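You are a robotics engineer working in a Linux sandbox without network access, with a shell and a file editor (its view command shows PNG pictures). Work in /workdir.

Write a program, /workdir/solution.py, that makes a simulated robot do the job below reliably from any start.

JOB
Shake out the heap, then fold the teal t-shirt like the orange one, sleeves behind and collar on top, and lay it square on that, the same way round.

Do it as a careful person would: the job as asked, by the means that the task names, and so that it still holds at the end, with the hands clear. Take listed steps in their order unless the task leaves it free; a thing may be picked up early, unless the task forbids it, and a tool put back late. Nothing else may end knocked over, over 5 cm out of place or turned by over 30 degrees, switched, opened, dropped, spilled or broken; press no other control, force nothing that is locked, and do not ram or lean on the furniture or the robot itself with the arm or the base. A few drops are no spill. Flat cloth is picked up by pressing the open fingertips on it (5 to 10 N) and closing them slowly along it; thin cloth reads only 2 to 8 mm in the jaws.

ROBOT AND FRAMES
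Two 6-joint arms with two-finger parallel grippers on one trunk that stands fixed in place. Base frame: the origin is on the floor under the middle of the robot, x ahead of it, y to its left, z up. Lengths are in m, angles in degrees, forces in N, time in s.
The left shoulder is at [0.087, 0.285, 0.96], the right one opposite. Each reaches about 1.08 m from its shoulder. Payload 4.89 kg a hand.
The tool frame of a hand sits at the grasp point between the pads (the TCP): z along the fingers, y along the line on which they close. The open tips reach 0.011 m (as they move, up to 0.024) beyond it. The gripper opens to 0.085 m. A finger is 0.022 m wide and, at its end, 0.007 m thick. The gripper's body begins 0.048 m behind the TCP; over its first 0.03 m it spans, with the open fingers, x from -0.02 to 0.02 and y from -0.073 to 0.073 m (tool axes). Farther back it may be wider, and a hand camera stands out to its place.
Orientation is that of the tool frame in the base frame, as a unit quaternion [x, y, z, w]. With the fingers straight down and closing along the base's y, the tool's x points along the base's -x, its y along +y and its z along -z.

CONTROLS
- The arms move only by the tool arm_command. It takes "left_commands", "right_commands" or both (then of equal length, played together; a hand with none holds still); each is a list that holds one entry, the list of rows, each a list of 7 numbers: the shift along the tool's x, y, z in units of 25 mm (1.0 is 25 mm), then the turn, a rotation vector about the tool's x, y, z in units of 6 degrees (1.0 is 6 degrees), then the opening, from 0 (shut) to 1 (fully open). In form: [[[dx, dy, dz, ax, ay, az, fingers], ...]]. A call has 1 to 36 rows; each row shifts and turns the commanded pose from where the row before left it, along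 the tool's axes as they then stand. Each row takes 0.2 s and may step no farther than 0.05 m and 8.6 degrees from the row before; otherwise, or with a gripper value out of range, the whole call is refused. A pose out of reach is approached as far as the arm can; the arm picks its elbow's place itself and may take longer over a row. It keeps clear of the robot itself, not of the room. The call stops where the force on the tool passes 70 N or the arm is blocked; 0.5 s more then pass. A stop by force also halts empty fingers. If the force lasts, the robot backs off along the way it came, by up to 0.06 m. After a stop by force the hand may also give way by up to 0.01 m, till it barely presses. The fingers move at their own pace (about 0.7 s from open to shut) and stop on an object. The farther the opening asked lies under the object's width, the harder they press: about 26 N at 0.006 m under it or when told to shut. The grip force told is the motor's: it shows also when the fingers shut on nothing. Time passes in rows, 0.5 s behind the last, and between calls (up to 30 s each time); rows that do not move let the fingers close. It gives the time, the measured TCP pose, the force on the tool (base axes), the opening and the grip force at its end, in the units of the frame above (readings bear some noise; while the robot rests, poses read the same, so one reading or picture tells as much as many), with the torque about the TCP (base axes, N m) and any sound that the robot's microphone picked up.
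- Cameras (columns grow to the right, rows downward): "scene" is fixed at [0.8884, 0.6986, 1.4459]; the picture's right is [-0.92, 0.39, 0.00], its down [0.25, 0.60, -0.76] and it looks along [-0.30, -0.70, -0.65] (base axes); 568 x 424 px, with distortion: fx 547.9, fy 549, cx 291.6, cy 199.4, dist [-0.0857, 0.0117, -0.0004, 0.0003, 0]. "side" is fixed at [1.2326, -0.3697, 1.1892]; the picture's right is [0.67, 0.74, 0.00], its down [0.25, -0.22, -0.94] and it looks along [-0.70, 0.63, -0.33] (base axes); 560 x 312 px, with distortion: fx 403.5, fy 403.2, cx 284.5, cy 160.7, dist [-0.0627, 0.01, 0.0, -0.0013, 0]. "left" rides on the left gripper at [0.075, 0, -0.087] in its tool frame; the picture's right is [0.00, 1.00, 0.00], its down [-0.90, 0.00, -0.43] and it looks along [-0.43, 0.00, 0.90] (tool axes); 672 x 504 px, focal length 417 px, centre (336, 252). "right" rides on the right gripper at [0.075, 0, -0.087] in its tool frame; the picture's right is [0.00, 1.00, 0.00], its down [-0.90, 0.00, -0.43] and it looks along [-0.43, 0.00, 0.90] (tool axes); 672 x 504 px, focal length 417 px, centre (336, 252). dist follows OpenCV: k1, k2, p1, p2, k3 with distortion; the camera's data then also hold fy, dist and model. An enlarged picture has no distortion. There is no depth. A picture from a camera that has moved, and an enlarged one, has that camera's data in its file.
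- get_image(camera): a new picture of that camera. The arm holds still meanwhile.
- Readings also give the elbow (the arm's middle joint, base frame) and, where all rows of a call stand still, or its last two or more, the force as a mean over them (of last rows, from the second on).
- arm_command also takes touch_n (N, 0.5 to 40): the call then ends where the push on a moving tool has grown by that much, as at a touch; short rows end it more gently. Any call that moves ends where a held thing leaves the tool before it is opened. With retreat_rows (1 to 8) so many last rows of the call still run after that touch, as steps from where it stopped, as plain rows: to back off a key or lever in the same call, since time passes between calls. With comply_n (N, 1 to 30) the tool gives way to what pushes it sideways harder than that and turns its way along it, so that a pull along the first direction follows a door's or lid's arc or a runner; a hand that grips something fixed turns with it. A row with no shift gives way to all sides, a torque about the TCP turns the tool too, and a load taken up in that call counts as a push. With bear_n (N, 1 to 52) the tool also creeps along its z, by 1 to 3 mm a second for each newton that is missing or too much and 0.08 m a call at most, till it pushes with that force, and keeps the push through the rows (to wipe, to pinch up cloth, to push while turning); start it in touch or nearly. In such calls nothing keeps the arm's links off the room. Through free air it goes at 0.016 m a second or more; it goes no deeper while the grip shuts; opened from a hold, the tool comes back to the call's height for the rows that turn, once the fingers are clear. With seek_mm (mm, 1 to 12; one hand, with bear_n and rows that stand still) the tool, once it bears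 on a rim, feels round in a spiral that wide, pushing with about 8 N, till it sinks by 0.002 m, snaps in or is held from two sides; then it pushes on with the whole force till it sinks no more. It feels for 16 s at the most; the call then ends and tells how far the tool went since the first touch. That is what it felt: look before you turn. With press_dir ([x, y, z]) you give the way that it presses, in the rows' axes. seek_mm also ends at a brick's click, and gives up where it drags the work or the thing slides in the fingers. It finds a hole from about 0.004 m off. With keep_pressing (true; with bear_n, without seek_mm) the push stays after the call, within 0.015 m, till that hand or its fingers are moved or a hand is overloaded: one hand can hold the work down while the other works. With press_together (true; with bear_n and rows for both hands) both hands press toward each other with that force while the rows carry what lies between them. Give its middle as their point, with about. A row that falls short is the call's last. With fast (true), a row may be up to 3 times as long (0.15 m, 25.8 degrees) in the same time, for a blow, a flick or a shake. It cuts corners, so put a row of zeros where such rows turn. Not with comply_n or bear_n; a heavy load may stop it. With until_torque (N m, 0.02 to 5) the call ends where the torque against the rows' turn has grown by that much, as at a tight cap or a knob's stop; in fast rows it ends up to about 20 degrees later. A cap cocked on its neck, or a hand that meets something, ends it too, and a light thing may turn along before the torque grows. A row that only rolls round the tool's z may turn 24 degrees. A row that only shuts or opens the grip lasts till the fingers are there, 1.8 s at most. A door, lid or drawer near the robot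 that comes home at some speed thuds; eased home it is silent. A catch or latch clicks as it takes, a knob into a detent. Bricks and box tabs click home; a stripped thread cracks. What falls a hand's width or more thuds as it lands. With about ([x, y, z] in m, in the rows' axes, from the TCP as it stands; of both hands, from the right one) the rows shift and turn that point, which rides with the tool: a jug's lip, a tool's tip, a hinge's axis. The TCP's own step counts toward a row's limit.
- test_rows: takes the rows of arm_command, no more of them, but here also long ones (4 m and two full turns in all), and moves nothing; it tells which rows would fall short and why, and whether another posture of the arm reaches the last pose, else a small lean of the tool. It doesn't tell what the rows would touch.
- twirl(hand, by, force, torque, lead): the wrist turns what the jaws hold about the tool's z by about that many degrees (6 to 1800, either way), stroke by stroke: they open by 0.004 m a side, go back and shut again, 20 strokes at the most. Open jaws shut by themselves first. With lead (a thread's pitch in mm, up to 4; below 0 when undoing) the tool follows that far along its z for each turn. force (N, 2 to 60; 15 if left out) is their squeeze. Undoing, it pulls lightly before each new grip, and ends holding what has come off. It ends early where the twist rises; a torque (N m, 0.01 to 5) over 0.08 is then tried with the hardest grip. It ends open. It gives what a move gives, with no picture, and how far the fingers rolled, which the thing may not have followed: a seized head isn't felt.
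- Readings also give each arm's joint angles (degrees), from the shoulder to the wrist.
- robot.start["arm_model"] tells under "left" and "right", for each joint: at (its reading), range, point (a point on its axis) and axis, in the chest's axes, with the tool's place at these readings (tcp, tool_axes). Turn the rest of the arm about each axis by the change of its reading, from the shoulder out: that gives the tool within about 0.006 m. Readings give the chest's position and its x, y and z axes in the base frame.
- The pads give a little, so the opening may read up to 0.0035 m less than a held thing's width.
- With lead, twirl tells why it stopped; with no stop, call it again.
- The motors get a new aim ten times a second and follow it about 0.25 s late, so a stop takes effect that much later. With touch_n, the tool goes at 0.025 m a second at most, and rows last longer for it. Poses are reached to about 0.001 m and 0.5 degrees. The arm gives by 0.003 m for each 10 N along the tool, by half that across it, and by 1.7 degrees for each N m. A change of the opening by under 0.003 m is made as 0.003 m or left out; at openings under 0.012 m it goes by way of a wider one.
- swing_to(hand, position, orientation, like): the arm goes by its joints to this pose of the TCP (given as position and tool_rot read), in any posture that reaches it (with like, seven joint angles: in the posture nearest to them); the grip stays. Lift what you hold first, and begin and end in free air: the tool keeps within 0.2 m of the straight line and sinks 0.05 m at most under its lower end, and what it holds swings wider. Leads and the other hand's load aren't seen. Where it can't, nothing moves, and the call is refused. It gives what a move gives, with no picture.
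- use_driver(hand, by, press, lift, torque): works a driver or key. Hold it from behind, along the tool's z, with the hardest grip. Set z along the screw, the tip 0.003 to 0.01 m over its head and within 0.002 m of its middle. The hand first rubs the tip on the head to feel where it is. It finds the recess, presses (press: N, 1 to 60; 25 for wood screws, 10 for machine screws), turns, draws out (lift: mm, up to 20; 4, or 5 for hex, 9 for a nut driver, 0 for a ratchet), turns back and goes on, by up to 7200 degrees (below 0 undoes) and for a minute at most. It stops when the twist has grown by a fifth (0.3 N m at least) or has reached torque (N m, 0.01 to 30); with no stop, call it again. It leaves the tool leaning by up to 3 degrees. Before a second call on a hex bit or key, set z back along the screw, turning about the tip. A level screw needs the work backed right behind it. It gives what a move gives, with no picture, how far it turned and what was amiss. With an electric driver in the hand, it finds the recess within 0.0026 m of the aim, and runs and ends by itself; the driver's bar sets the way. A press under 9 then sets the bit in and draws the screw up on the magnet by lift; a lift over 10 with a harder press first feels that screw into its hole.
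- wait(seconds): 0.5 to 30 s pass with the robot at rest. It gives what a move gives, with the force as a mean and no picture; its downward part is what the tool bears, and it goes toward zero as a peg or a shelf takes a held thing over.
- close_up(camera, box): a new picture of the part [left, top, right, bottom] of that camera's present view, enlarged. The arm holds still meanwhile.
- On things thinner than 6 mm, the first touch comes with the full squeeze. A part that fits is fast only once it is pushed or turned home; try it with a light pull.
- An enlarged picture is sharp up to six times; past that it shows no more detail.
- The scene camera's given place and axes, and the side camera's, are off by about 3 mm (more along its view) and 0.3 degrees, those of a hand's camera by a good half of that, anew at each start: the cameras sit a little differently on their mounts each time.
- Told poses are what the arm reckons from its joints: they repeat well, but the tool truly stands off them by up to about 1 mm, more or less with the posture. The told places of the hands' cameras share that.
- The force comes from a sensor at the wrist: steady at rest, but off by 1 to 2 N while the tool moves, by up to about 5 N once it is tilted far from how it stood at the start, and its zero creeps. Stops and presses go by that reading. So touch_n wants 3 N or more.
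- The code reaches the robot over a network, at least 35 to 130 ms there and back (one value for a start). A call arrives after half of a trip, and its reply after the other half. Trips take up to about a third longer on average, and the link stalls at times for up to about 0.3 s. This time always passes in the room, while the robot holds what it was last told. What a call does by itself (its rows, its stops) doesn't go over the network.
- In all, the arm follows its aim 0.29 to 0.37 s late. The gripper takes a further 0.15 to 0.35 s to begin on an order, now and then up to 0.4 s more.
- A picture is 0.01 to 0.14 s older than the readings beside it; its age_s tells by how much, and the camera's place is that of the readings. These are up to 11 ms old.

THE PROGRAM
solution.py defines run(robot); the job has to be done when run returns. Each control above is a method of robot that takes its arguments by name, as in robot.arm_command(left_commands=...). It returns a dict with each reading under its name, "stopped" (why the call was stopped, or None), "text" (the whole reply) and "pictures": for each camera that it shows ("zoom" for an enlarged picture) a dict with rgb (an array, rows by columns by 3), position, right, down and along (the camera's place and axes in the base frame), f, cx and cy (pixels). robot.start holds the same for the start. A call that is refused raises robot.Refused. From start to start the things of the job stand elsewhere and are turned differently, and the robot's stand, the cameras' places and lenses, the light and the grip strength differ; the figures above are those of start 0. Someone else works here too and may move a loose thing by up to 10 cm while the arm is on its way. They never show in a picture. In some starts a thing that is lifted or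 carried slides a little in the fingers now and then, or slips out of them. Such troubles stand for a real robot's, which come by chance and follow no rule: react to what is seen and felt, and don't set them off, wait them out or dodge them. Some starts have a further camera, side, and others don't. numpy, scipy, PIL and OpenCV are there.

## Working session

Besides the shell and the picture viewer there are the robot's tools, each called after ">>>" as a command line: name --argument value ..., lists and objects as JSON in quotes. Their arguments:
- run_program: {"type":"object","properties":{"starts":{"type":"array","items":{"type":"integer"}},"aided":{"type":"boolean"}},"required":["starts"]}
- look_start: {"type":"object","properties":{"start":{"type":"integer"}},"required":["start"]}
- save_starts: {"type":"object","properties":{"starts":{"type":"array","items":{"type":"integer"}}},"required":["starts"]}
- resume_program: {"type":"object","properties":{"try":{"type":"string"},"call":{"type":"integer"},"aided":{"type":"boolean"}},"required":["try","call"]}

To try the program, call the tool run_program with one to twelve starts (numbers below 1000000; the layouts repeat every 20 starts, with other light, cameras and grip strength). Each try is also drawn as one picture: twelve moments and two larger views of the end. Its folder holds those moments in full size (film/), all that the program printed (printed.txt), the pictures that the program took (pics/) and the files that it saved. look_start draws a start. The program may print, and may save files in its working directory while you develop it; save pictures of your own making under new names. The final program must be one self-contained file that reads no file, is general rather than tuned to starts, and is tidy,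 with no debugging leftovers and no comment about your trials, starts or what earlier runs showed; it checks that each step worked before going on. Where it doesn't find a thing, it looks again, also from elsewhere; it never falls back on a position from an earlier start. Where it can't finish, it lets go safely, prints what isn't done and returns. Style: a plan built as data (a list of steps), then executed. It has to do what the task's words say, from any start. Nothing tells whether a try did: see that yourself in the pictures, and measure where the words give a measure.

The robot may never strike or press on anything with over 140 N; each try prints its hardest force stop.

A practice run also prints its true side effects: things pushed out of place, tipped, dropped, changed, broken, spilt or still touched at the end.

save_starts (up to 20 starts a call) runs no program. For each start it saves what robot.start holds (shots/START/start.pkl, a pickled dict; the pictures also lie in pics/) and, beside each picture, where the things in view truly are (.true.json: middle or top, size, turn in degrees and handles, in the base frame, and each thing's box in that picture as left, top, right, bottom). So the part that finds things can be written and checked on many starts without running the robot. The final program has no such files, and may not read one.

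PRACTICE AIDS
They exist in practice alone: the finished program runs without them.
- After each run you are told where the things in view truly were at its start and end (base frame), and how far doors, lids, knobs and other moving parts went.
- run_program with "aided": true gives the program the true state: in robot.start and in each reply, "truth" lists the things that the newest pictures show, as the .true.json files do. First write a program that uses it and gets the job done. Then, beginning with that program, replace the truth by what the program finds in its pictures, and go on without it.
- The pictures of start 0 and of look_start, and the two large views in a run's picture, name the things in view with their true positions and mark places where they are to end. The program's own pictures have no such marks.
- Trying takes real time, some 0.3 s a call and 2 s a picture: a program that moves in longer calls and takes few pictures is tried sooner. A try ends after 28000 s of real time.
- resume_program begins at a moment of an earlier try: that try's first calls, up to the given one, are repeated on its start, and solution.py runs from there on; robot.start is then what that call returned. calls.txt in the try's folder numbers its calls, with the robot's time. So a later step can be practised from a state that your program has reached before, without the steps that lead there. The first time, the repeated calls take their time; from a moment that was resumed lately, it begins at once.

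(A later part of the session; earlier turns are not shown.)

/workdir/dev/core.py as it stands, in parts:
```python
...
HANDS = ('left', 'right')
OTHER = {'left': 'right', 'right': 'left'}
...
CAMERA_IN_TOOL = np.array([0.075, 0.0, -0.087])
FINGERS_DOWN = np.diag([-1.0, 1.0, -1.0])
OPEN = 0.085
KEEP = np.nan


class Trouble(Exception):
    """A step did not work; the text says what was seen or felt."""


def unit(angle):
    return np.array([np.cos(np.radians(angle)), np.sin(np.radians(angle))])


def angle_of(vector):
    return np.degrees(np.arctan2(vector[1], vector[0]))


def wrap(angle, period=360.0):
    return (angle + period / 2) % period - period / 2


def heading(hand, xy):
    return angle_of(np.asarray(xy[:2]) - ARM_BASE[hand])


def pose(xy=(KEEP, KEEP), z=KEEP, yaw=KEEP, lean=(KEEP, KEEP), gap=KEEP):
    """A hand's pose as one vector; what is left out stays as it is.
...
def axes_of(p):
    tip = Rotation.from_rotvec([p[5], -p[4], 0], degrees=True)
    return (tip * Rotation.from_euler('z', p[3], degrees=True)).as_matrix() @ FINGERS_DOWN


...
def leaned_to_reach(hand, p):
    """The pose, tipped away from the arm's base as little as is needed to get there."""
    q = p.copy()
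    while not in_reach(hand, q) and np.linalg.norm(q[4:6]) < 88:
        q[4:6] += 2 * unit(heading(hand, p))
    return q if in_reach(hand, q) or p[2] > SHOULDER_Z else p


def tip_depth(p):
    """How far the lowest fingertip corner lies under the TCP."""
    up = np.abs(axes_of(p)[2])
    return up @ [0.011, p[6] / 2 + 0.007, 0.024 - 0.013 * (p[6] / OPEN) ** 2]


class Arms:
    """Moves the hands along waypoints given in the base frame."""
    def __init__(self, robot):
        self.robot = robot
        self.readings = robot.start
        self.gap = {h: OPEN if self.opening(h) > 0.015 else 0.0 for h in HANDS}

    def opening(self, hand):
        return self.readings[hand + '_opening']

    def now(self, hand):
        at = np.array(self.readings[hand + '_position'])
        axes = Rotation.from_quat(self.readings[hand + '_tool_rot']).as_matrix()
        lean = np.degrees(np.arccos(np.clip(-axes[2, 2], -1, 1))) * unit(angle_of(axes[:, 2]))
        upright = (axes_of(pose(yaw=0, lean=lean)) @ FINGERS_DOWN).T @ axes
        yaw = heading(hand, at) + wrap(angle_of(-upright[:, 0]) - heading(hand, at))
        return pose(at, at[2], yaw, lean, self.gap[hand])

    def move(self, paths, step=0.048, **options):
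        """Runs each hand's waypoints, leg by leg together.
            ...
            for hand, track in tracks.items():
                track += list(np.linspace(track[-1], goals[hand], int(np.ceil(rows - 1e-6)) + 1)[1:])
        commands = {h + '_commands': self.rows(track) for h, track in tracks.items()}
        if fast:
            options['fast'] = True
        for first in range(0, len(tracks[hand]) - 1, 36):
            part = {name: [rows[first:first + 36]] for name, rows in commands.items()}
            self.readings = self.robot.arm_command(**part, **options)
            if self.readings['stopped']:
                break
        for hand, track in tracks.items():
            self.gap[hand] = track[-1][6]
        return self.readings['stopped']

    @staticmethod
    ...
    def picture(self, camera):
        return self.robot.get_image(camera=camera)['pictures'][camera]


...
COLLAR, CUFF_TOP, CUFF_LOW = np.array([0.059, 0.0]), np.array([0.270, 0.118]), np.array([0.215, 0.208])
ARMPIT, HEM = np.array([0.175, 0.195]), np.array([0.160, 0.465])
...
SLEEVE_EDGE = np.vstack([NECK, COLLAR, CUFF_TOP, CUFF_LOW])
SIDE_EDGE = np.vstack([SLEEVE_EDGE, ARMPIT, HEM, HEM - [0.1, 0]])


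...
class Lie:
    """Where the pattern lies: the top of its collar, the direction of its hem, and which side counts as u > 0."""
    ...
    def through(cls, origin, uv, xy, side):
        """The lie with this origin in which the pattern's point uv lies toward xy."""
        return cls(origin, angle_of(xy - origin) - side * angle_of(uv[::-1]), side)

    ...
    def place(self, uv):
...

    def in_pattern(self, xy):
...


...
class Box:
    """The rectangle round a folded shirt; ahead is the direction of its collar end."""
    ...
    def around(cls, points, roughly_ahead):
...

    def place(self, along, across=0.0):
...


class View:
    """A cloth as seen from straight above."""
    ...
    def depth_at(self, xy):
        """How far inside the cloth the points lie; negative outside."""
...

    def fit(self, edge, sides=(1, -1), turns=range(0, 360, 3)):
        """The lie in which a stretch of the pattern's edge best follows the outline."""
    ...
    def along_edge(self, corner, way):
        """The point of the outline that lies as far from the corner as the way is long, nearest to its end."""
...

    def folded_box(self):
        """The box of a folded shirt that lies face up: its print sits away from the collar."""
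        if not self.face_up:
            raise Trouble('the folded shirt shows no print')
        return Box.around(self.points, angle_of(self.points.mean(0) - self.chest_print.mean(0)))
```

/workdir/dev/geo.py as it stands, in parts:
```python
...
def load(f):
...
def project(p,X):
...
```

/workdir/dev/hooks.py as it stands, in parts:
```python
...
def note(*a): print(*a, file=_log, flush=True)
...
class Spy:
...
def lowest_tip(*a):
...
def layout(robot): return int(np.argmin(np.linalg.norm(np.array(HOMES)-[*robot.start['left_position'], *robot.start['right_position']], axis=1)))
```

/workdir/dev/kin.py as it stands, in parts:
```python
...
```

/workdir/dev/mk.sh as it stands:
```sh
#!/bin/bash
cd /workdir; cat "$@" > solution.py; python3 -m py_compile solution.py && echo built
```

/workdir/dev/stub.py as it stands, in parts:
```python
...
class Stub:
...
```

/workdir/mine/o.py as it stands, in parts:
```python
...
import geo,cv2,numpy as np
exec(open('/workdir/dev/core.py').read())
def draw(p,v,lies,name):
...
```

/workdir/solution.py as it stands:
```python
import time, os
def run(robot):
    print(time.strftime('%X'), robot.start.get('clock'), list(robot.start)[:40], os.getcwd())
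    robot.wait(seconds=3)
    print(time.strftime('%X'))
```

View /workdir/mine/m.png

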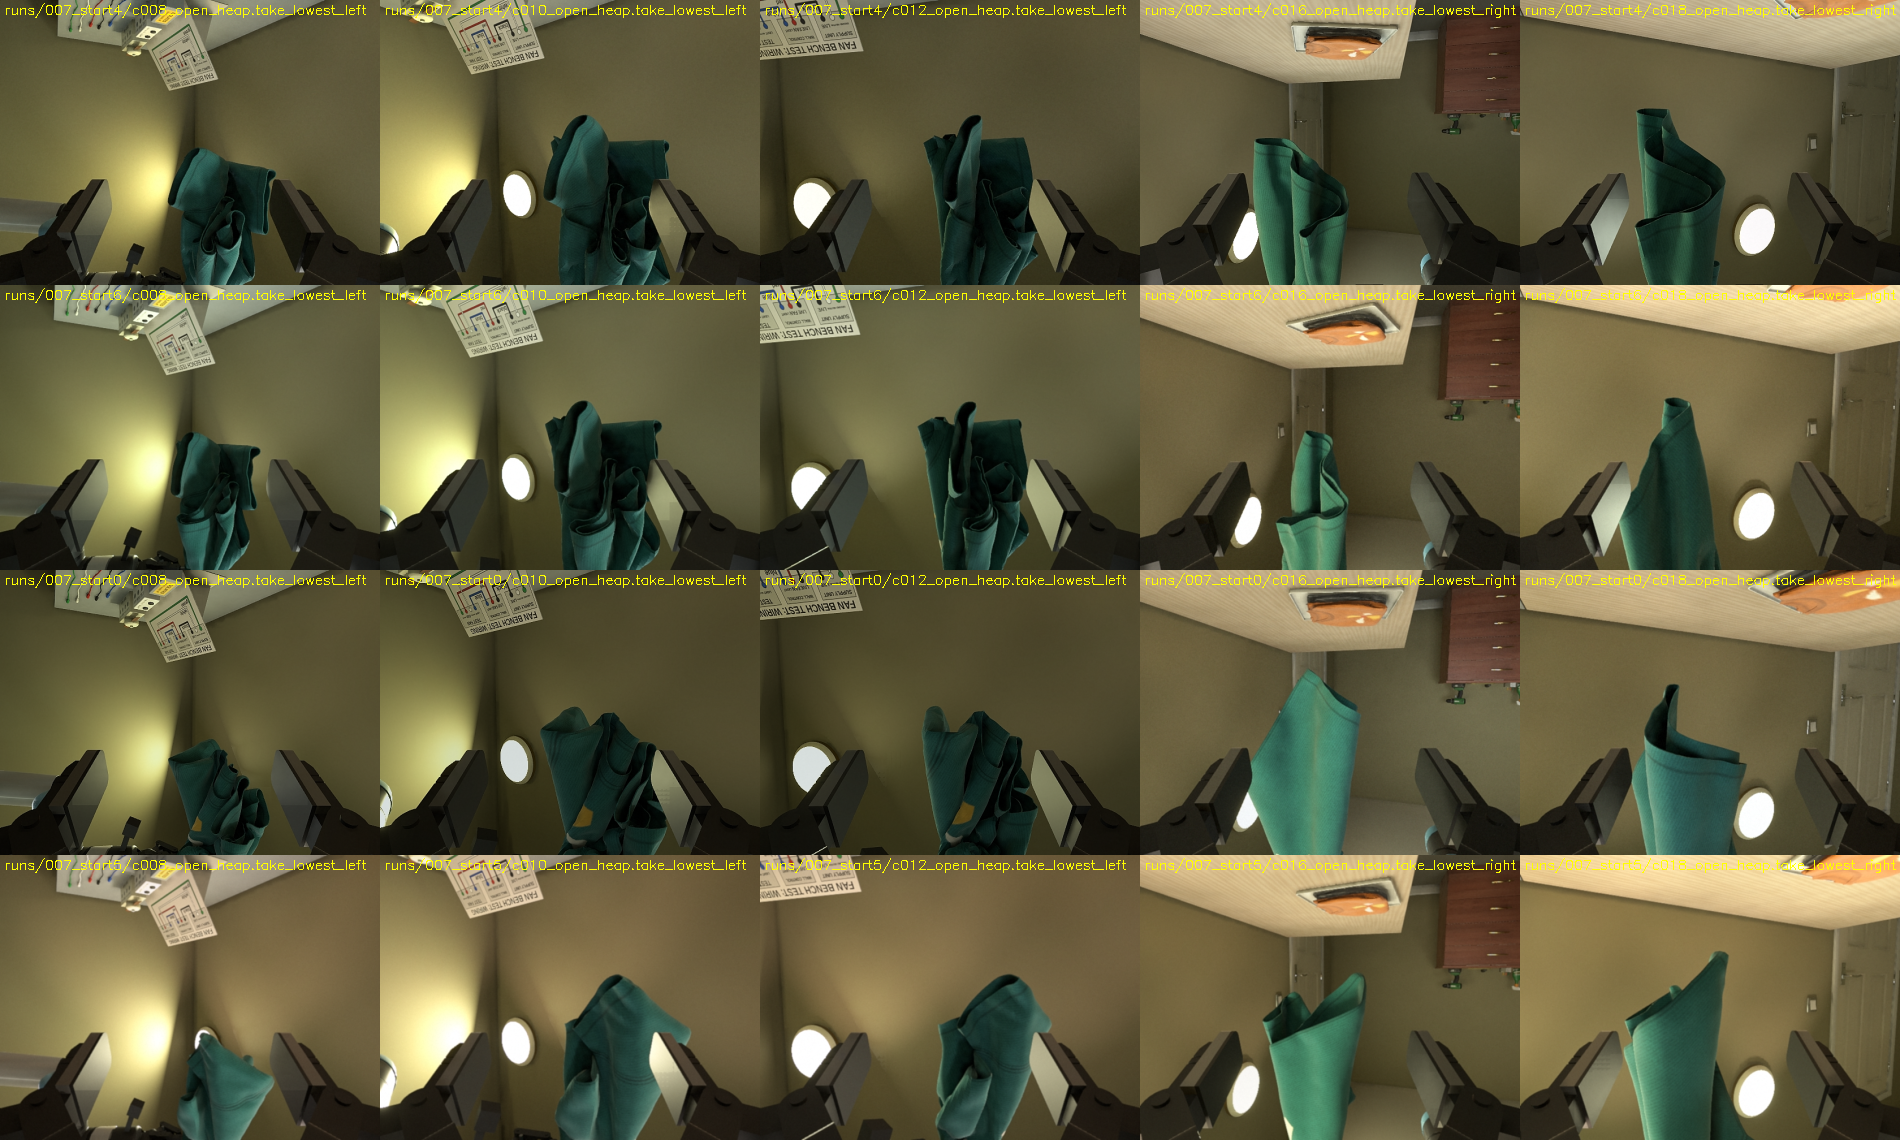

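```bash
cd /workdir; cp dev/job.py dev/job_v2.py; cp dev/core.py dev/core_v2.py
python3 - <<'E'
s=open('dev/core.py').read()
s=s.replace('''class Trouble(Exception):
    """A step did not work; the text says what was seen or felt."""
''','''class Trouble(Exception):
    """A step did not work; the text says what was seen or felt."""


class Missed(Trouble):
    """The fingers took no hold, so the cloth lies as it lay."""
''')
s=s.replace('''            if self.readings['stopped']:
                break
        for hand, track in tracks.items():
            self.gap[hand] = track[-1][6]
        return self.readings['stopped']
''','''            if self.readings['stopped'] and 'touch_n' not in options:
                self.gap = self.gaps_as_read()
                raise Trouble(self.readings['stopped'])
        for hand, track in tracks.items():
            self.gap[hand] = track[-1][6]
''')
s=s.replace('''        self.gap = {h: OPEN if self.opening(h) > 0.015 else 0.0 for h in HANDS}

    def opening(self, hand):
        return self.readings[hand + '_opening']
''','''        self.gap = self.gaps_as_read()

    def opening(self, hand):
        return self.readings[hand + '_opening']

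    def gaps_as_read(self):
        return {h: min(self.opening(h), OPEN) if self.opening(h) > 0.015 else 0.0 for h in HANDS}

    def holds(self, hand):
        return self.gap[hand] == 0 and self.opening(hand) >= THINNEST_HOLD
''')
s=s.replace("OPEN = 0.085\n","OPEN, THINNEST_HOLD = 0.085, 0.0007\n")
s=s.replace("SIDE_EDGE = np.vstack([SLEEVE_EDGE, ARMPIT, HEM, HEM - [0.1, 0]])\n","")
s=s.replace('''    def folded_box(self):''','''    def extent(self, lie, axis, at):
        """The cloth's least and greatest u (axis 0) or v (axis 1) where the other one is near at."""
        uv = lie.in_pattern(self.points)
        band = uv[np.abs(uv[:, 1 - axis] - at) < 0.008, axis]
        if len(band) < 20:
            raise Trouble('a part of the shirt is not where it was laid')
        return np.array([band.min(), band.max()])

    def folded_box(self):''')
open('dev/core.py','w').write(s)
E
cat > dev/job.py <<'E'


# ------------------------------------------------------------------ the job

TABLE_Z, PILE_TOP = 0.74, 0.785
OVERHEAD = pose((0.655, 0.16), 1.315, 0, (0, 0), OPEN)
OVER_PILE = pose((0.655, 0.56), 1.315, 0, (0, 0), OPEN)
RIGHT_ASIDE = pose((0.55, -0.20), 1.00, 0, (0, 0), OPEN)
HANG_AT, HANG_Z = {'left': (0.74, 0.20), 'right': (0.76, 0.05)}, 1.48
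LOOK_FROM = {'left': -60.0, 'right': 75.0}
TAKE_FROM = {'left': -15.0, 'right': 30.0}
SIDE = {'left': 1, 'right': -1}
NEAR, FAR = -1, 1
PINCH_GAP = 0.042
DIAGONAL = 0.445
SHOULDER_SLOPE = (CUFF_TOP - COLLAR) / (CUFF_TOP - COLLAR)[0]
SLEEVE_HOLD, SHOULDER_FOLD, HEM_FOLD, HALF_FOLD = 0.195, 0.11, 0.095, 0.245


def level_hand(at, z, direction, gap=KEEP, lean=78):
    return pose(at, z, direction, lean * unit(direction), gap)


def watching(target, direction, distance):
    """The pose whose camera faces the target from that level distance."""
    p = level_hand((0, 0), 0, direction, OPEN, 70)
    p[:3] = target - distance * np.append(unit(direction), 0) - axes_of(p) @ CAMERA_IN_TOOL
    return p


def first_watch(hand):
    return watching(np.append(HANG_AT[OTHER[hand]], HANG_Z - 0.43), LOOK_FROM[hand], 0.42)


def advanced(p, by, gap=KEEP):
    """The pose moved along its own fingers."""
    at = p[:3] + by * axes_of(p)[:, 2]
    return pose(at, at[2], p[3], p[4:6], gap)


def raised(p, by):
    return p + pose((0, 0), by, 0, (0, 0), 0)


def shutting(p):
    """Waypoints that shut the fingers, inching on so that no row waits for them."""
    return [advanced(p, 0.001 * k, 0) for k in range(1, 6)]


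@dataclass
class Line:
    """Both hands holding cloth along y: the left one at y, the right one a span from it."""
    y: float
    span: float
    inward: float = 0.0

    def at(self, x, height, lean, left_ahead=(0, 0)):
        return {'left': pose((x + left_ahead[0], self.y), TABLE_Z + height + left_ahead[1], -90, (lean, -self.inward)),
                'right': pose((x, self.y - self.span), TABLE_Z + height, 90, (lean, self.inward))}


class Job:
    def __init__(self, robot):
        self.arms = Arms(robot)

    # ---- looking

    def look(self, from_pose=OVERHEAD, z=TABLE_Z + 0.004):
        paths = {'left': [from_pose]} if self.arms.holds('right') else {'left': [from_pose], 'right': [RIGHT_ASIDE]}
        self.arms.move(paths, step=0.13)
        self.view = View(self.arms.picture('left'), teal_pixels, z)
        if self.view.area < 0.01:
            raise Trouble('the teal t-shirt is not in view')
        return self.view

    def find_pile(self):
        self.arms.move({'left': [OVER_PILE], 'right': [RIGHT_ASIDE]}, step=0.13)
        view = View(self.arms.picture('left'), orange_pixels, PILE_TOP - 0.005)
        self.pile = view.folded_box()
        self.collar_y = min(0.37, view.points[:, 1].min() - 0.04)

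    def free_sleeve(self, sides, turns=range(240, 336, 3)):
        lie = self.view.fit(SLEEVE_EDGE, sides, turns)
        if lie.misfit > 0.0088 or self.view.area < 0.075:
            raise Trouble('no sleeve lies free')
        return lie

    def hem_corner(self, lie):
        return self.view.corner(lie.place(HEM), lie.direction((0.5, 0.87)), 0.15)

    def collar_top(self, lie):
        tips = [self.view.corner(lie.place(COLLAR * [s, 1]), lie.direction((0, -1)), 0.035) for s in (1, -1)]
        if abs(np.linalg.norm(tips[0] - tips[1]) - 2 * COLLAR[0]) > 0.03:
            raise Trouble('the collar does not lie flat')
        return np.mean(tips, 0)

    def flat_side(self):
        """The lie and the hem corner of a shirt that lies chest up with its far side flat."""
        if not self.view.face_up:
            raise Trouble('the shirt lies chest down')
        lie = self.free_sleeve([FAR])
        hem = self.hem_corner(lie)
        lie = Lie.through(self.collar_top(lie), HEM, hem, FAR)
        edges = [self.view.along_edge(hem, lie.direction(way)) - hem for way in ((-0.09, 0), (0, -0.09))]
        square = abs(wrap(angle_of(edges[0]) - angle_of(edges[1])))
        note('    flat', np.round([np.linalg.norm(hem - lie.origin), square, lie.turn, *lie.origin, self.view.area], 3).tolist())
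        if abs(square - 90) > 25 or abs(np.linalg.norm(hem - lie.origin) - np.linalg.norm(HEM)) > 0.04:
            raise Trouble('the far side of the shirt does not lie flat')
        return lie, hem

    def shoulder_spot(self, lie, u):
        edge = self.view.along_edge(lie.place(COLLAR), lie.direction(SHOULDER_SLOPE * (u - COLLAR[0])))
        return edge + lie.direction((0, 0.022))

    # ---- taking hold, carrying and letting go

    def check_held(self, *hands, trouble=Trouble):
        for hand in hands:
            if not self.arms.holds(hand):
                raise trouble(f'the {hand} hand holds no cloth')

    def pinch(self, spots, surface=TABLE_Z + 0.004):
        """Presses open fingertips on the cloth and shuts them along it."""
        starts = {}
        for hand, p in spots.items():
            p = leaned_to_reach(hand, np.where(np.isnan(p), pose(z=surface + 0.025, lean=(0, 0), gap=PINCH_GAP), p))
            p[2] = surface + tip_depth(p) + 0.002
            starts[hand] = p
        self.arms.move({h: [raised(p, by) for by in (0.07, 0.07, 0.02, 0)] for h, p in starts.items()},
                       step=(0.12, 0.12, 0.03, 0.02))
        paths = {}
        for hand in spots:
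            p = self.arms.now(hand)
            inching = 0.0004 * unit(p[3])
            paths[hand] = [p] * 4 + [pose(p[:2] + k * inching, gap=p[6] * max(0, 1 - k / 5)) for k in range(1, 9)]
        self.arms.move(paths, bear_n=7)
        self.check_held(*spots, trouble=Missed)

    def carry(self, holds, step=0.048):
        self.arms.move({h: [p[h] for p in holds] for h in holds[0]}, step)
        self.check_held(*holds[0])

    def tighten(self, line):
        """Draws the right hand away until the cloth between the hands is taut."""
        start = self.arms.now('right')
        self.arms.move({'right': [pose(start[:2] - [0, 0.06])]}, step=0.005, touch_n=3)
        self.check_held(*HANDS)
        note('    slack', round(start[1] - self.arms.now('right')[1], 4))
        line.span = line.y - self.arms.now('right')[1] - 0.008

    def shake(self, line, x, height, left_ahead=(0, 0)):
        swings = [(0.05, 0.05), (-0.04, 0), (0.05, 0.05), (-0.04, 0), (0, 0)]
        self.carry([line.at(x + dx, height + dz, 10, left_ahead) for dx, dz in swings], 0.14)

    def let_go(self, *hands, gap=0.03, brush=None):
        """Opens the fingers and draws them out of the cloth: backward, or by the level way given as brush."""
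        paths = {}
        for hand in hands:
            p = self.arms.now(hand)
            out = -0.035 * axes_of(p)[:, 2] if brush is None else np.append(brush, 0.004)
            paths[hand] = [pose(p[:2] + k * out[:2], p[2] + k * out[2], gap=gap) for k in (0.05, 0.1, 0.15, 0.2, 1)]
            paths[hand].append(pose(z=p[2] + out[2] + 0.05))
        self.arms.move(paths)

    # ---- shaking out

    def pick_up(self):
        """Takes the shirt by a sleeve if one lies free, else anywhere; returns the hand that has it."""
        view = self.look()
        try:
            lie = self.free_sleeve([NEAR, FAR], range(0, 360, 4))
            spot = self.shoulder_spot(lie, SLEEVE_HOLD)
            if spot[0] > 0.61:
                self.pinch({'left': pose(spot, yaw=wrap(lie.turn + 45, 180) - 45)})
                return 'left'
        except Missed:
            raise
        except Trouble:
            pass
        camera = OVERHEAD[:2] - [CAMERA_IN_TOOL[0], 0]
        spot = camera + (view.points.mean(0) - camera) * 0.93
        hand = 'left' if spot[1] > 0.35 else 'right'
        if view.area < 0.04:
            grip = leaned_to_reach(hand, pose(spot, TABLE_Z + 0.085, heading(hand, spot), (0, 0), OPEN))
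            self.arms.move({hand: [advanced(grip, -0.11, OPEN)], OTHER[hand]: [first_watch(OTHER[hand])]}, step=0.12)
            self.arms.move({hand: [grip] + shutting(grip)})
        if not self.arms.holds(hand):
            on_table = view.points[view.points[:, 0] > 0.62]
            spot = on_table[np.argmax(view.depth_at(on_table))]
            self.arms.move({OTHER[hand]: [first_watch(OTHER[hand])]}, step=0.12)
            self.pinch({hand: pose(spot, yaw=heading(hand, spot))}, TABLE_Z + 0.03)
        return hand

    def hang_from(self, hand):
        up = pose(z=max(self.arms.now(hand)[2], TABLE_Z + 0.25))
        hanging = level_hand(HANG_AT[hand], HANG_Z, heading(hand, HANG_AT[hand]), lean=85)
        other = OTHER[hand]
        self.arms.move({hand: [up, hanging], other: [pose(gap=OPEN), first_watch(other)]}, step=(0.048, 0.08))
        self.check_held(hand)

    def take_lowest(self, hand):
        """Takes the lowest tip of the cloth that hangs from the other hand; returns the length between the hands."""
        holder = self.arms.now(OTHER[hand])[:3]
        for attempt in range(3):
            if attempt:
                self.arms.move({hand: [advanced(self.arms.now(hand), -0.12, OPEN), first_watch(hand)]}, step=(0.04, 0.1))
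            pictures = [self.arms.picture(hand)]
            rough = np.append(holder[:2], lowest_tip(pictures, holder)[2])
            for direction in np.linspace(LOOK_FROM[hand], TAKE_FROM[hand], 3)[1:]:
                self.arms.move({hand: [watching(rough, direction, 0.30)]}, step=0.1)
                pictures.append(self.arms.picture(hand))
            tip = lowest_tip(pictures, holder) + [0, 0, 0.008 * attempt]
            grip = leaned_to_reach(hand, level_hand(tip, tip[2], TAKE_FROM[hand], OPEN))
            self.arms.move({hand: [raised(advanced(grip, -0.09), -0.03), grip] + shutting(grip)})
            self.check_held(OTHER[hand])
            if self.arms.holds(hand):
                return np.linalg.norm(holder - tip)
        raise Trouble('the lowest tip of the hanging shirt could not be taken')

    def hand_over(self, giver, length):
        """Brings the hands side by side, where the giver lets go."""
        apart = min(0.3, 0.85 * length)
        paths = {h: [pose((0.75, 0.12 + SIDE[h] * apart / 2), 1.36)] for h in HANDS}
        back = -0.10 * unit(self.arms.now(giver)[3])
        paths[giver] += [pose(paths[giver][0][:2] + back * k, gap=OPEN) for k in (0.02, 0.04, 0.06, 0.08, 1)]
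        self.arms.move(paths)

    def shake_out(self):
        """Works the hands to opposite corners, shakes the shirt, lays it down and takes it by one side."""
        holder = next((h for h in HANDS if self.arms.holds(h)), None) or self.pick_up()
        for turn in range(4):
            self.hang_from(holder)
            length = self.take_lowest(OTHER[holder])
            note('    length', round(length, 3))
            if length >= DIAGONAL or turn == 3:
                break
            self.hand_over(holder, length)
            holder = OTHER[holder]
        line = Line(min(0.14 + 0.485 * length, self.collar_y), 0.97 * length)
        self.carry([line.at(0.66, 0.44, 30)])
        self.shake(line, 0.64, 0.42)
        self.carry([line.at(0.57, 0.33, 10), line.at(0.885, 0.05, 10)])
        self.let_go('left', gap=0.045)
        self.look()
        lie = self.free_sleeve([NEAR])
        self.pinch({'left': pose(self.shoulder_spot(lie, SLEEVE_HOLD), yaw=wrap(lie.turn))})
        self.lay_flat(HEM[0] - 0.01)

    # ---- spreading

    def lift_line(self, shoulder_u, hem_u, span):
        """Lifts the shirt by the shoulder and the hem that the hands hold, till it hangs taut."""
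        line = Line(self.collar_y - (shoulder_u - COLLAR[0]) * SHOULDER_SLOPE[1] - 0.022, span)
        height = hem_u + CUFF_TOP[0] + 0.06
        self.carry([{h: pose(z=TABLE_Z + 0.10) for h in HANDS}, line.at(0.82, height, 10, (0, shoulder_u - hem_u))], (0.048, 0.07))
        self.tighten(line)
        return line, height

    def lay_flat(self, hem_u):
        """Shakes the shirt by a sleeve and the hem corner under it, and draws it out toward the robot."""
        line, top = self.lift_line(SLEEVE_HOLD, hem_u, 0.325)
        extra = SLEEVE_HOLD - hem_u
        self.shake(line, 0.86, top, (0, extra))
        self.arms.picture('scene')
        path = [(1.02, top - 0.01, 90), (0.93, hem_u + HEM[0] + 0.04, 90), (0.63, 0.06, 135), (0.585, 0.036, 170)]
        self.carry([line.at(x, height, 40, extra * unit(slant)) for x, height, slant in path])
        self.let_go(*HANDS)

    def pinch_side(self, lie, shoulder, hem, surface=TABLE_Z + 0.004):
        self.pinch({'left': pose(shoulder, yaw=wrap(lie.turn)), 'right': pose(hem, yaw=min(wrap(lie.turn + 180), 100))}, surface)

    def spread(self):
        """Turns the shirt over by its far side until it lies flat, chest up."""
        for _ in range(5):
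            self.look()
            try:
                self.flat_side()
                return
            except Trouble:
                lie = self.free_sleeve([FAR])
            self.pinch_side(lie, self.shoulder_spot(lie, SLEEVE_HOLD), self.hem_corner(lie) - lie.direction((0.025, 0.02)))
            self.lay_flat(HEM[0] - 0.025)
        raise Trouble('the shirt does not come to lie flat')

    # ---- folding

    def fold_far_side(self):
        """Holds the far fold line, so that the sleeve drops behind, and lays the shirt away from the robot."""
        lie, corner = self.flat_side()
        hem = self.view.along_edge(corner, lie.direction((HEM_FOLD - HEM[0], 0))) - lie.direction((0, 0.015))
        shoulder = self.shoulder_spot(lie, SHOULDER_FOLD)
        self.pinch_side(lie, shoulder, hem)
        line, top = self.lift_line(SHOULDER_FOLD, HEM_FOLD, np.linalg.norm(hem - shoulder) - 0.005)
        extra = SHOULDER_FOLD - HEM_FOLD
        if VAR['path'] == 'V':
            path = [(1.02, top - 0.01, 90), (0.93, HEM_FOLD + HEM[0] + 0.04, 90), (0.66, 0.06, 135), (0.615, 0.036, 170)]
            self.carry([line.at(x, height, 40, extra * unit(slant)) for x, height, slant in path])
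            self.let_go(*HANDS); self.look(); return
        path = [(0.50, top, 90), (0.50, 0.36, 90), (0.80, 0.065, 45), (0.835, 0.036, 10)]
        self.carry([line.at(x, height, -20, extra * unit(slant)) for x, height, slant in path])
        self.arms.picture('scene')
        self.let_go(*HANDS, brush=(0.04, 0))
        self.lie = Lie(np.array([0.855 + extra - SHOULDER_FOLD, self.collar_y]), -90, FAR)
        self.look()

    def refit(self):
        """Brings the lie up to date from the collar and the far fold; returns that fold's u at both ends."""
        lie = Lie(self.collar_top(self.lie), self.lie.turn, FAR)
        top, low = (self.view.extent(lie, 0, v)[1] for v in (0.07, 0.42))
        lie.turn += np.degrees((low - top + 0.85 * (SHOULDER_FOLD - HEM_FOLD)) / 0.35)
        self.lie = lie
        note('    lie', lie.origin.round(3), round(lie.turn, 1), [self.view.extent(lie, 0, v).round(3).tolist() for v in (0.07, 0.15, 0.25, 0.35, 0.43)],
             [self.view.extent(lie, 1, u).round(3).tolist() for u in (-0.08, 0, 0.08)])
        return lie

    def fold_near_side(self):
        """Lifts the near fold line till the sleeve hangs free, and lays the shirt back over it."""
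        lie = self.refit()
        shoulder = lie.place((-SHOULDER_FOLD, self.view.extent(lie, 1, -SHOULDER_FOLD)[0] + 0.025))
        hem = lie.place((-HEM_FOLD, self.view.extent(lie, 1, -HEM_FOLD)[1] - 0.017))
        self.pinch_side(lie, shoulder, hem)
        starts = {h: self.arms.now(h) for h in HANDS}

        def lifted(across, height, lean):
            return {h: pose(p[:2] + lie.direction((across, -SIDE[h] * VAR['taut'])), TABLE_Z + height, lean=(lean, 0))
                    for h, p in starts.items()}
        top = VAR['tuck']
        self.carry([lifted(0.03, 0.07, 0), lifted(top - 0.02, top, 0), lifted(top - 0.02, top + 0.001, 0)], 0.035)
        self.arms.picture('scene')
        self.carry([lifted(0.045, 0.065, 35), lifted(0.008, 0.036, 40)], 0.035)
        self.let_go(*HANDS)
        self.look()

    def fold_in_half(self):
        """Lifts the strip by its middle, so that the hem drops behind, and lays it down collar away."""
        lie = self.refit()
        near, far = self.view.extent(lie, 0, HALF_FOLD)
        inset = VAR['inset']
        ahead = lie.turn + 90
        self.pinch({'left': pose(lie.place((near + inset, HALF_FOLD)), yaw=wrap(ahead), lean=35 * unit(ahead), gap=VAR['gap']),
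                    'right': pose(lie.place((far - inset, HALF_FOLD)), yaw=wrap(ahead) + 180, gap=VAR['gap'])}, TABLE_Z + 0.008)
        starts = {h: self.arms.now(h) for h in HANDS}
        span = np.linalg.norm(starts['left'][:2] - starts['right'][:2]) + 0.006
        line = Line(0.12 + span / 2, span, 15)
        middle = (starts['left'][:2] + starts['right'][:2]) / 2

        def turned(part):
            way = unit(ahead + 180 - part * (ahead + 90))
            end = line.at(0.87, 0.29, 30)
            centre = middle + part * ([0.87, 0.12] - middle)
            holds = {h: starts[h] + part * (end[h] - starts[h]) for h in HANDS}
            return {h: pose(centre + SIDE[h] * way * span / 2, TABLE_Z + 0.29, p[3], p[4:6]) for h, p in holds.items()}
        self.carry([turned(0)], 0.03)
        self.arms.picture('scene')
        self.carry([turned(part) for part in (0.25, 0.5, 0.75, 1)], 0.04)
        self.arms.picture('scene')
        self.carry([line.at(0.86, 0.245, 30), line.at(0.665, 0.07, 45), line.at(0.63, 0.042, 50)], 0.035)
        self.let_go(*HANDS)
        self.look(z=TABLE_Z + 0.015)

    def fold_over(self, targets, heights, leans):
        paths = {}
        for hand, target in targets.items():
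            p = self.arms.now(hand)
            end = pose(target, 0, p[3], leans[hand], 0.03)
            floor = TABLE_Z + 0.018 + tip_depth(end)
            paths[hand] = []
            for angle in np.linspace(0, 180, 7)[1:]:
                part = (1 - unit(angle)[0]) / 2
                z = p[2] + (floor - p[2]) * angle / 180 + heights[hand] * unit(angle)[1]
                paths[hand].append(pose(p[:2] + (target - p[:2]) * part, z, p[3], p[4:6] + (end[4:6] - p[4:6]) * angle / 180))
        self.arms.move(paths, step=0.035)
        self.check_held(*targets)
        self.let_go(*targets)
        self.look()

    def v_second_side(self):
        lie = self.free_sleeve([FAR]); corner = self.hem_corner(lie)
        self.lie = lie = Lie.through(self.collar_top(lie), HEM, corner, FAR)
        cuff = self.view.corner(lie.place(CUFF_TOP), lie.direction((0.98, -0.17)))
        out = lie.direction((0.853, 0.52))
        self.pinch({'left': pose(cuff + lie.direction((-0.52 * 0.03, 0.853 * 0.03)) - 0.02 * out, yaw=wrap(angle_of(out) - 90), gap=0.034),
                    'right': pose(corner - lie.direction((0.022, 0.013)), yaw=wrap(lie.turn + 180), gap=0.034)})
        targets, heights = {}, {}
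        for hand in HANDS:
            u, v = lie.in_pattern(self.arms.now(hand)[:2])
            line = np.interp(v, (0.03, HEM[1]), (0.112, 0.09))
            targets[hand], heights[hand] = lie.place((2 * line - u, v - 0.07 * (u - line))), 0.8 * (u - line)
        self.fold_over(targets, heights, {'left': (55, 0), 'right': (40, 0)})

    def v_half(self):
        box = Box.around(self.view.points, self.lie.turn + 180)
        lie = Lie(self.lie.origin, box.ahead + 180)
        low, high = self.view.extent(lie, 0, 0.43)
        spots, targets = {}, {}
        for hand, u in {'left': high - 0.022, 'right': low + 0.022}.items():
            hem = self.view.extent(lie, 1, u)[1]
            spots[hand] = pose(lie.place((u, hem - 0.02)), yaw=wrap(box.ahead - 90), lean=(35, 0) if hand == 'right' else (0, 0), gap=0.034)
            targets[hand] = lie.place((u, 2 * 0.238 - (hem - 0.02)))
        self.pinch(spots, TABLE_Z + 0.007)
        self.fold_over(targets, {h: 0.13 for h in targets}, {'left': (0, -30), 'right': (35, 0)})

    # ---- onto the pile

    def scoop(self, edge, out, depth):
        """Slides a finger of the left hand under the folded shirt's edge and shuts on all its layers."""
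        p = pose(edge + 0.008 * out, 0, wrap(angle_of(out) - 90 + 45, 180) - 45, -55 * out, 0.06)
        p[2] = TABLE_Z + tip_depth(p) + 0.001
        self.arms.move({'left': [raised(p, by) for by in (0.09, 0.091, 0.02, 0)]}, step=(0.12, 0.12, 0.03, 0.02))
        under = pose(edge - (depth + 0.012) * out, *p[2:4], p[4:6], p[6])
        shut = pose(edge - depth * out, 0, p[3], p[4:6], 0.008)
        shut[2] = TABLE_Z + tip_depth(shut) + 0.003
        self.arms.move({'left': [under, *np.linspace(under, shut, 5)[1:], *shutting(raised(shut, 0.004))]}, step=0.012)
        self.check_held('left', trouble=Missed)
        return p[3]

    def lay_on_pile(self):
        way = VAR['carry']
        box = Box.around(self.view.points, 90 if way == 'flip' else 0)
        note('    bundle', np.round([*box.middle, box.ahead, box.length, box.width], 3).tolist())
        self.find_pile()
        pile, depth = self.pile, VAR['depth']
        out = unit(box.ahead + 90)
        yaw = self.scoop(box.place(-0.004, box.width / 2), out, depth)
        self.arms.picture('scene')
        reach = box.width - depth
        turn = pile.ahead - box.ahead
        left = unit(pile.ahead + 90)
        watch = lambda at: watching(np.append(at, TABLE_Z + 0.13), 60, 0.42)
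        if way == 'flip':
            lift = [pose(box.place(0, 0.02), TABLE_Z + 0.12, lean=-20 * out), pose(box.place(0, -0.06), TABLE_Z + reach + 0.09, lean=(0, 0))]
            self.arms.move({'left': lift, 'right': [watch(box.middle)]}, step=0.035)
            self.arms.picture('right'); self.arms.picture('scene')
            lay = [pose(pile.place(0, box.width / 2 + 0.02), PILE_TOP + reach + 0.04, yaw + turn),
                   pose(pile.place(0, box.width / 2 - 0.015), PILE_TOP + reach - 0.01, lean=10 * left),
                   pose(pile.place(0, box.width / 2 - reach + 0.03), PILE_TOP + 0.055, lean=50 * left),
                   pose(pile.place(0, box.width / 2 - reach), PILE_TOP + 0.026, lean=55 * left)]
        else:
            slope = VAR['slope']
            run, rise = reach * unit(slope)
            lean = min(90 - slope, 62)
            lift = [pose(box.place(-0.004, run + 0.01 - box.width / 2), TABLE_Z + rise + 0.02, lean=-lean * out),
                    pose(box.place(-0.004, run + 0.04 - box.width / 2), PILE_TOP + rise + 0.01, lean=-lean * out)]
            self.arms.move({'left': lift, 'right': [watch(box.middle + [0, 0.1])]}, step=0.03)
            self.arms.picture('right'); self.arms.picture('scene')
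            lay = [pose(pile.place(0, run - box.width / 2 - 0.16), yaw=yaw + turn, lean=-lean * left)]
            for angle in np.linspace(slope, 0, 4):
                run, rise = reach * unit(angle)
                lay.append(pose(pile.place(0, run - box.width / 2), PILE_TOP + max(rise + 0.01, 0.026), lean=-min(90 - angle, 62) * left))
        self.carry([{'left': p} for p in lay], 0.03)
        self.arms.picture('scene')
        self.let_go('left', gap=0.035)
        view = self.look(OVER_PILE, PILE_TOP + 0.015)
        box = Box.around(view.points, pile.ahead)
        note('    result', np.round([*(box.middle - pile.middle), box.ahead - pile.ahead, box.length, box.width], 3).tolist())
        self.arms.move({'left': [watching(np.append(pile.middle, PILE_TOP + 0.2), 0, 0.33) + pose((0, 0), 0, 0, (-35, 0), 0)]}, step=0.13)
        self.arms.picture('left')

    def come_clear(self):
        """After a mishap: a single hand that has the shirt in the air keeps it; else both let go."""
        holding = [h for h in HANDS if self.arms.holds(h)]
        if len(holding) == 1 and self.arms.now(holding[0])[2] > TABLE_Z + 0.1:
            self.let_go(OTHER[holding[0]], gap=OPEN)
        else:
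            self.let_go(*HANDS, gap=0.045)
E
cat > dev/e6.py <<'E'

VARS = {
 2:  ('M', .19, .006, .022, .042, 'sled', 20, .03),
 5:  ('M', .19, .006, .022, .042, 'sled', 45, .03),
 7:  ('M', .21, .010, .028, .05, 'sled', 70, .03),
 9:  ('V', .19, .006, .022, .042, 'flip', 0, .03),
 11: ('M', .21, .010, .022, .05, 'sled', 20, .02),
 13: ('M', .19, .010, .028, .042, 'sled', 35, .02),
 14: ('V', .19, .006, .022, .042, 'flip', 0, .02),
 19: ('M', .21, .006, .022, .042, 'sled', 55, .03),
 0:  ('M', .19, .006, .018, .05, 'sled', 30, .03),
 1:  ('M', .21, .010, .022, .042, 'sled', 45, .02),
 4:  ('V', .19, .006, .022, .042, 'flip', 0, .03),
 6:  ('M', .19, .010, .022, .05, 'sled', 25, .03)}
VAR = {}
def run(robot):
    k = layout(robot)
    VAR.update(zip(('path', 'tuck', 'taut', 'inset', 'gap', 'carry', 'slope', 'depth'), VARS[k]))
    note(k, VAR)
    robot = Spy(robot); robot.limit = 215; j = Job(robot)
    M = VAR['path'] == 'M'
    plan = [j.find_pile, j.shake_out, j.spread, j.fold_far_side, j.fold_near_side if M else j.v_second_side, j.fold_in_half if M else j.v_half, j.lay_on_pile]
    i = 0
    try:
        while i < len(plan):
            try:
                plan[i](); i += 1
            except Trouble as e:
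                note('TROUBLE', repr(e))
                if i == 6 and not isinstance(e, Missed): break
                try: j.come_clear()
                except Trouble as e2: note('TROUBLE2', e2)
                if isinstance(e, Missed) and i > 1: j.look()
                else: i = 1
    except TimeUp as e:
        note('TROUBLE', repr(e))
E
dev/mk.sh dev/core.py dev/job.py dev/hooks.py dev/e6.py
cat > mine/t6.py <<'E'
import sys,os; sys.path.insert(0,'/workdir/dev'); os.makedirs('/tmp/t',exist_ok=True); os.chdir('/tmp/t')
import stub,geo,numpy as np,cv2,traceback
G={}; exec(open('/workdir/solution.py').read(),G); G['_log']=sys.stdout
k=int(sys.argv[1])
L=lambda s,c: geo.load(f'/workdir/runs/006_start{s}/{c}.png')
tips=iter([[.76,.05,1.2]]*2+[[.72,.18,1.07]]*2+[[.76,.05,.97]]*90)
G['lowest_tip']=lambda p,h: np.array(next(tips))
def synth(poly,x,y,face,rot=False,src='c021_left'):
    p=dict(L(11,src)); im=np.full_like(p['rgb'],150)
    def fill(P,c):
        P=(np.array(P)[:,::-1]*[-1,1] if rot else np.array(P)*[1,-1])+[x,y]; cv2.fillPoly(im,[np.round(geo.project(p,np.c_[P,np.full(len(P),.744)])[0]).astype(np.int32)],c)
    fill(poly,(40,120,105))
    if face: fill([[-.03,.13],[.03,.13],[.03,.19],[-.03,.19]],(230,230,220))
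    p['rgb']=im; return p
half=[[.03,.012],G['COLLAR'],G['CUFF_TOP'],G['CUFF_LOW'],G['ARMPIT'],G['HEM']]; half=np.array(half)
full=np.vstack([half,half[::-1]*[-1,1]])
one=np.vstack([half,[[-.1,.465],[-.105,.03],[-.059,0],[-.03,.012]]])
strip=[[.03,.012],[.059,0],[.108,.03],[.095,.465],[-.095,.465],[-.105,.03],[-.059,0],[-.03,.012]]
bundle=[[.03,.012],[.059,0],[.108,.03],[.1,.24],[-.1,.24],[-.105,.03],[-.059,0],[-.03,.012]]
import glob
pile=geo.load(glob.glob(f'/workdir/runs/00[67]_start{k}/c002*left.png')[0])
M=G['VARS'][k][0]=='M' if 'VARS' in G else True
seq=[pile,L(11,'c004_left'),L(11,'c021_left'),synth(full,.745,.365,0),synth(full,.745,.365,1)]
seq+=[synth(one*[-1,1],.755,.365,1),synth(strip,.755,.365,1),synth(bundle,.86,.12,1,True)] if M else [synth(one,.715,.365,0),synth(strip,.715,.365,0),synth(bundle,.715,.365,0)]
seq=iter(seq+[pile,synth(bundle,.9,.6,1,True,'c002_left')]+[pile]*5)
def pics(c,s):
    if c=='left' and s.r['left_position'][2]>1.3 and abs(s.r['left_position'][0]-.655)<.01: return next(seq)
    return L(11,'c002_left')
G['run'](stub.Stub(pics,k))
E
python3 mine/t6.py 5 2>&1 | grep -v PIC | cut -c1-170
```

```text
built
5 {'path': 'M', 'tuck': 0.19, 'taut': 0.006, 'inset': 0.022, 'gap': 0.042, 'carry': 'sled', 'slope': 45, 'depth': 0.03}
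1 1.2/0 run.find_pile | L 655,560,1315 o85.0 F0,0,0 | R 550,-200,1000 o85.0 F0,0,0 
3 2.6/0 pick_up.look | L 655,160,1315 o85.0 F0,0,0 | R 550,-200,1000 o85.0 F0,0,0 
    fit [0.9   0.083] 72 1 10.6 area 0.03 print 0
5 4.4/0 shake_out.pick_up | L 604,321,1091 o85.0 F0,0,0 | R 767,213,930 o85.0 F0,0,0 
6 6.6/1 shake_out.pick_up | L 604,321,1091 o85.0 F0,0,0 | R 793,237,820 o3.0 F0,0,0 
7 9.4/1 shake_out.hang_from | L 604,321,1091 o85.0 F0,0,0 | R 760,50,1480 o3.0 F0,0,0 
9 10.6/1 shake_out.take_lowest | L 607,167,1241 o85.0 F0,0,0 | R 760,50,1480 o3.0 F0,0,0 
11 11.8/1 shake_out.take_lowest | L 574,100,1241 o85.0 F0,0,0 | R 760,50,1480 o3.0 F0,0,0 
13 14.4/1 shake_out.take_lowest | L 765,49,1199 o3.0 F0,0,0 | R 760,50,1480 o3.0 F0,0,0 
    length 0.28
14 17.4/1 shake_out.hand_over | L 750,239,1360 o3.0 F0,0,0 | R 667,-55,1360 o85.0 F0,0,0 
15 19.2/1 shake_out.hang_from | L 740,200,1480 o3.0 F0,0,0 | R 659,-102,1091 o85.0 F0,0,0 
17 20.4/1 shake_out.take_lowest | L 740,200,1480 o3.0 F0,0,0 | R 623,47,1111 o85.0 F0,0,0 
19 21.6/1 shake_out.take_lowest | L 740,200,1480 o3.0 F0,0,0 | R 573,104,1111 o85.0 F0,0,0 
21 24.0/1 shake_out.take_lowest | L 740,200,1480 o3.0 F0,0,0 | R 724,182,1069 o3.0 F0,0,0 
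    length 0.411
22 27.4/1 shake_out.hand_over | L 655,301,1360 o85.0 F0,0,0 | R 750,-30,1360 o3.0 F0,0,0 
23 29.2/1 shake_out.hang_from | L 604,321,1091 o85.0 F0,0,0 | R 760,50,1480 o3.0 F0,0,0 
   !! jump left 0 [0.605 0.27  1.064] [ 7.  6.  9. 48.  5. 37.]
25 30.4/1 shake_out.take_lowest | L 607,167,1011 o85.0 F0,0,0 | R 760,50,1480 o3.0 F0,0,0 
27 31.6/1 shake_out.take_lowest | L 574,100,1011 o85.0 F0,0,0 | R 760,50,1480 o3.0 F0,0,0 
29 34.2/2 shake_out.take_lowest | L 765,49,969 o3.0 F0,0,0 | R 760,50,1480 o3.0 F0,0,0 
    length 0.51
30 38.0/2 shake_out.carry | L 660,370,1180 o3.0 F0,0,0 | R 660,-125,1180 o3.0 F0,0,0 
31 39.6/2 shake.carry | L 640,370,1160 o3.0 F0,0,0 | R 640,-125,1160 o3.0 F0,0,0 
32 42.6/2 shake_out.carry | L 885,370,790 o3.0 F0,0,0 | R 885,-125,790 o3.0 F0,0,0 
33 44.6/2 shake_out.let_go | L 879,370,874 o45.0 F0,0,0 | R 885,-125,790 o3.0 F0,0,0 
34 46.2/2 shake_out.look | L 655,160,1315 o85.0 F0,0,0 | R 885,-125,790 o3.0 F0,0,0 
    fit [0.779 0.31 ] 312 -1 2.6 area 0.103 print 0
36 48.6/2 shake_out.pinch | L 701,104,767 o42.0 F0,0,0 | R 885,-125,790 o3.0 F0,0,0 
37 51.6/2 shake_out.pinch | L 703,101,767 o3.0 F0,0,0 | R 885,-125,790 o3.0 F0,0,0 
38 54.0/2 lift_line.carry | L 820,272,1265 o3.0 F0,0,0 | R 820,-53,1220 o3.0 F0,0,0 
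39 57.0/2 lift_line.tighten | L 820,272,1265 o3.0 F0,0,0 | R 820,-113,1220 o3.0 F0,0,0 
    slack 0.06
40 59.4/3 shake.carry | L 860,272,1265 o3.0 F0,0,0 | R 860,-105,1220 o3.0 F0,0,0 
42 64.2/3 lay_flat.carry | L 541,272,784 o3.0 F0,0,0 | R 585,-105,776 o3.0 F0,0,0 
43 66.2/3 lay_flat.let_go | L 518,272,861 o30.0 F0,0,0 | R 563,-105,853 o30.0 F0,0,0 
   !! jump left 5 [0.655 0.16  1.315] [  1.  18. -40. -29.  -1.  16.]
44 68.0/3 spread.look | L 655,160,1315 o85.0 F0,0,0 | R 550,-200,1000 o85.0 F0,0,0 
    fit [0.748 0.365] 270 1 1.3 area 0.167 print 0
46 70.4/3 pinch_side.pinch | L 942,268,767 o42.0 F0,0,0 | R 876,-79,767 o42.0 F0,0,0 
47 73.4/3 pinch_side.pinch | L 942,265,767 o3.0 F0,0,0 | R 876,-75,767 o3.0 F0,0,0 
48 75.8/4 lift_line.carry | L 820,272,1265 o3.0 F0,0,0 | R 820,-53,1205 o3.0 F0,0,0 
49 78.8/4 lift_line.tighten | L 820,272,1265 o3.0 F0,0,0 | R 820,-113,1205 o3.0 F0,0,0 
    slack 0.06
50 81.2/4 shake.carry | L 860,272,1265 o3.0 F0,0,0 | R 860,-105,1205 o3.0 F0,0,0 
52 86.0/4 lay_flat.carry | L 526,272,786 o3.0 F0,0,0 | R 585,-105,776 o3.0 F0,0,0 
53 88.0/4 lay_flat.let_go | L 503,272,863 o30.0 F0,0,0 | R 563,-105,853 o30.0 F0,0,0 
   !! jump left 5 [0.655 0.16  1.315] [  1.  18. -40. -29.  -1.  16.]
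54 89.8/4 spread.look | L 655,160,1315 o85.0 F0,0,0 | R 550,-200,1000 o85.0 F0,0,0 
    fit [0.748 0.365] 270 1 1.3 area 0.167 print 957
    flat [0.489, 96.321, -90.344, 0.745, 0.365, 0.167]
    fit [0.748 0.365] 270 1 1.3 area 0.167 print 957
    flat [0.489, 96.321, -90.344, 0.745, 0.365, 0.167]
56 92.2/4 pinch_side.pinch | L 854,316,767 o42.0 F0,0,0 | R 836,-85,767 o42.0 F0,0,0 
57 95.2/5 pinch_side.pinch | L 854,313,767 o3.0 F0,0,0 | R 836,-82,767 o3.0 F0,0,0 
58 97.2/5 lift_line.carry | L 820,319,1180 o3.0 F0,0,0 | R 820,-77,1165 o3.0 F0,0,0 
59 100.2/5 lift_line.tighten | L 820,319,1180 o3.0 F0,0,0 | R 820,-137,1165 o3.0 F0,0,0 
    slack 0.06
60 104.8/5 fold_far_side.carry | L 850,319,779 o3.0 F0,0,0 | R 835,-129,776 o3.0 F0,0,0 
62 106.8/5 fold_far_side.let_go | L 890,319,833 o30.0 F0,0,0 | R 875,-129,830 o30.0 F0,0,0 
63 108.4/5 fold_far_side.look | L 655,160,1315 o85.0 F0,0,0 | R 550,-200,1000 o85.0 F0,0,0 
    lie [0.755 0.364] -88.6 [[-0.209, 0.104], [-0.241, 0.1], [-0.177, 0.097], [-0.174, 0.095], [-0.172, 0.091]] [[0.002, 0.462], [0.01, 0.464], [0.008, 0.464]]
65 110.8/5 pinch_side.pinch | L 646,317,767 o42.0 F0,0,0 | R 671,-83,767 o42.0 F0,0,0 
66 113.8/5 pinch_side.pinch | L 646,314,767 o3.0 F0,0,0 | R 671,-80,767 o3.0 F0,0,0 
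67 116.2/6 fold_near_side.carry | L 816,324,931 o3.0 F0,0,0 | R 841,-82,931 o3.0 F0,0,0 
69 118.4/6 fold_near_side.carry | L 654,320,776 o3.0 F0,0,0 | R 679,-86,776 o3.0 F0,0,0 
70 120.4/6 fold_near_side.let_go | L 631,320,853 o30.0 F0,0,0 | R 657,-86,853 o30.0 F0,0,0 
71 122.2/6 fold_near_side.look | L 655,160,1315 o85.0 F0,0,0 | R 550,-200,1000 o85.0 F0,0,0 
    lie [0.755 0.364] -89.5 [[-0.104, 0.106], [-0.102, 0.104], [-0.101, 0.101], [-0.1, 0.098], [-0.101, 0.095]] [[0.005, 0.463], [0.01, 0.464], [0.004, 0.464]]
73 125.4/6 fold_in_half.pinch | L 678,118,773 o42.0 F0,0,0 | R 836,119,774 o42.0 F0,0,0 
74 128.4/6 fold_in_half.pinch | L 681,118,773 o3.0 F0,0,0 | R 833,119,774 o3.0 F0,0,0 
75 130.8/6 fold_in_half.carry | L 678,118,1030 o3.0 F0,0,0 | R 836,119,1030 o3.0 F0,0,0 
77 134.6/7 fold_in_half.carry | L 870,199,1030 o3.0 F0,0,0 | R 870,41,1030 o3.0 F0,0,0 
79 137.6/7 fold_in_half.carry | L 630,199,782 o3.0 F0,0,0 | R 630,41,782 o3.0 F0,0,0 
80 139.6/7 fold_in_half.let_go | L 604,207,853 o30.0 F0,0,0 | R 604,33,853 o30.0 F0,0,0 
81 141.6/7 fold_in_half.look | L 655,160,1315 o85.0 F0,0,0 | R 550,-200,1000 o85.0 F0,0,0 
    bundle [0.736, 0.123, 0.0, 0.234, 0.208]
83 143.0/7 lay_on_pile.find_pile | L 655,560,1315 o85.0 F0,0,0 | R 550,-200,1000 o85.0 F0,0,0 
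85 145.6/7 lay_on_pile.scoop | L 732,235,781 o60.0 F0,0,0 | R 550,-200,1000 o85.0 F0,0,0 
86 149.0/7 lay_on_pile.scoop | L 732,193,767 o3.0 F0,0,0 | R 550,-200,1000 o85.0 F0,0,0 
88 153.2/7 run.lay_on_pile | L 732,185,921 o3.0 F0,0,0 | R 580,-48,911 o85.0 F0,0,0 
91 158.4/8 lay_on_pile.carry | L 749,697,811 o3.0 F0,0,0 | R 580,-48,911 o85.0 F0,0,0 
93 160.4/8 lay_on_pile.let_go | L 744,727,877 o35.0 F0,0,0 | R 580,-48,911 o85.0 F0,0,0 
94 162.2/8 lay_on_pile.look | L 655,560,1315 o85.0 F0,0,0 | R 550,-200,1000 o85.0 F0,0,0 
    result [0.001, -0.026, -9.0, 0.218, 0.194]
   !! jump left 0 [0.616 0.581 1.219] [ -6. -19.  42.  33.  -6.  -6.]
96 163.4/8 run.lay_on_pile | L 538,623,1026 o85.0 F0,0,0 | R 550,-200,1000 o85.0 F0,0,0 
```

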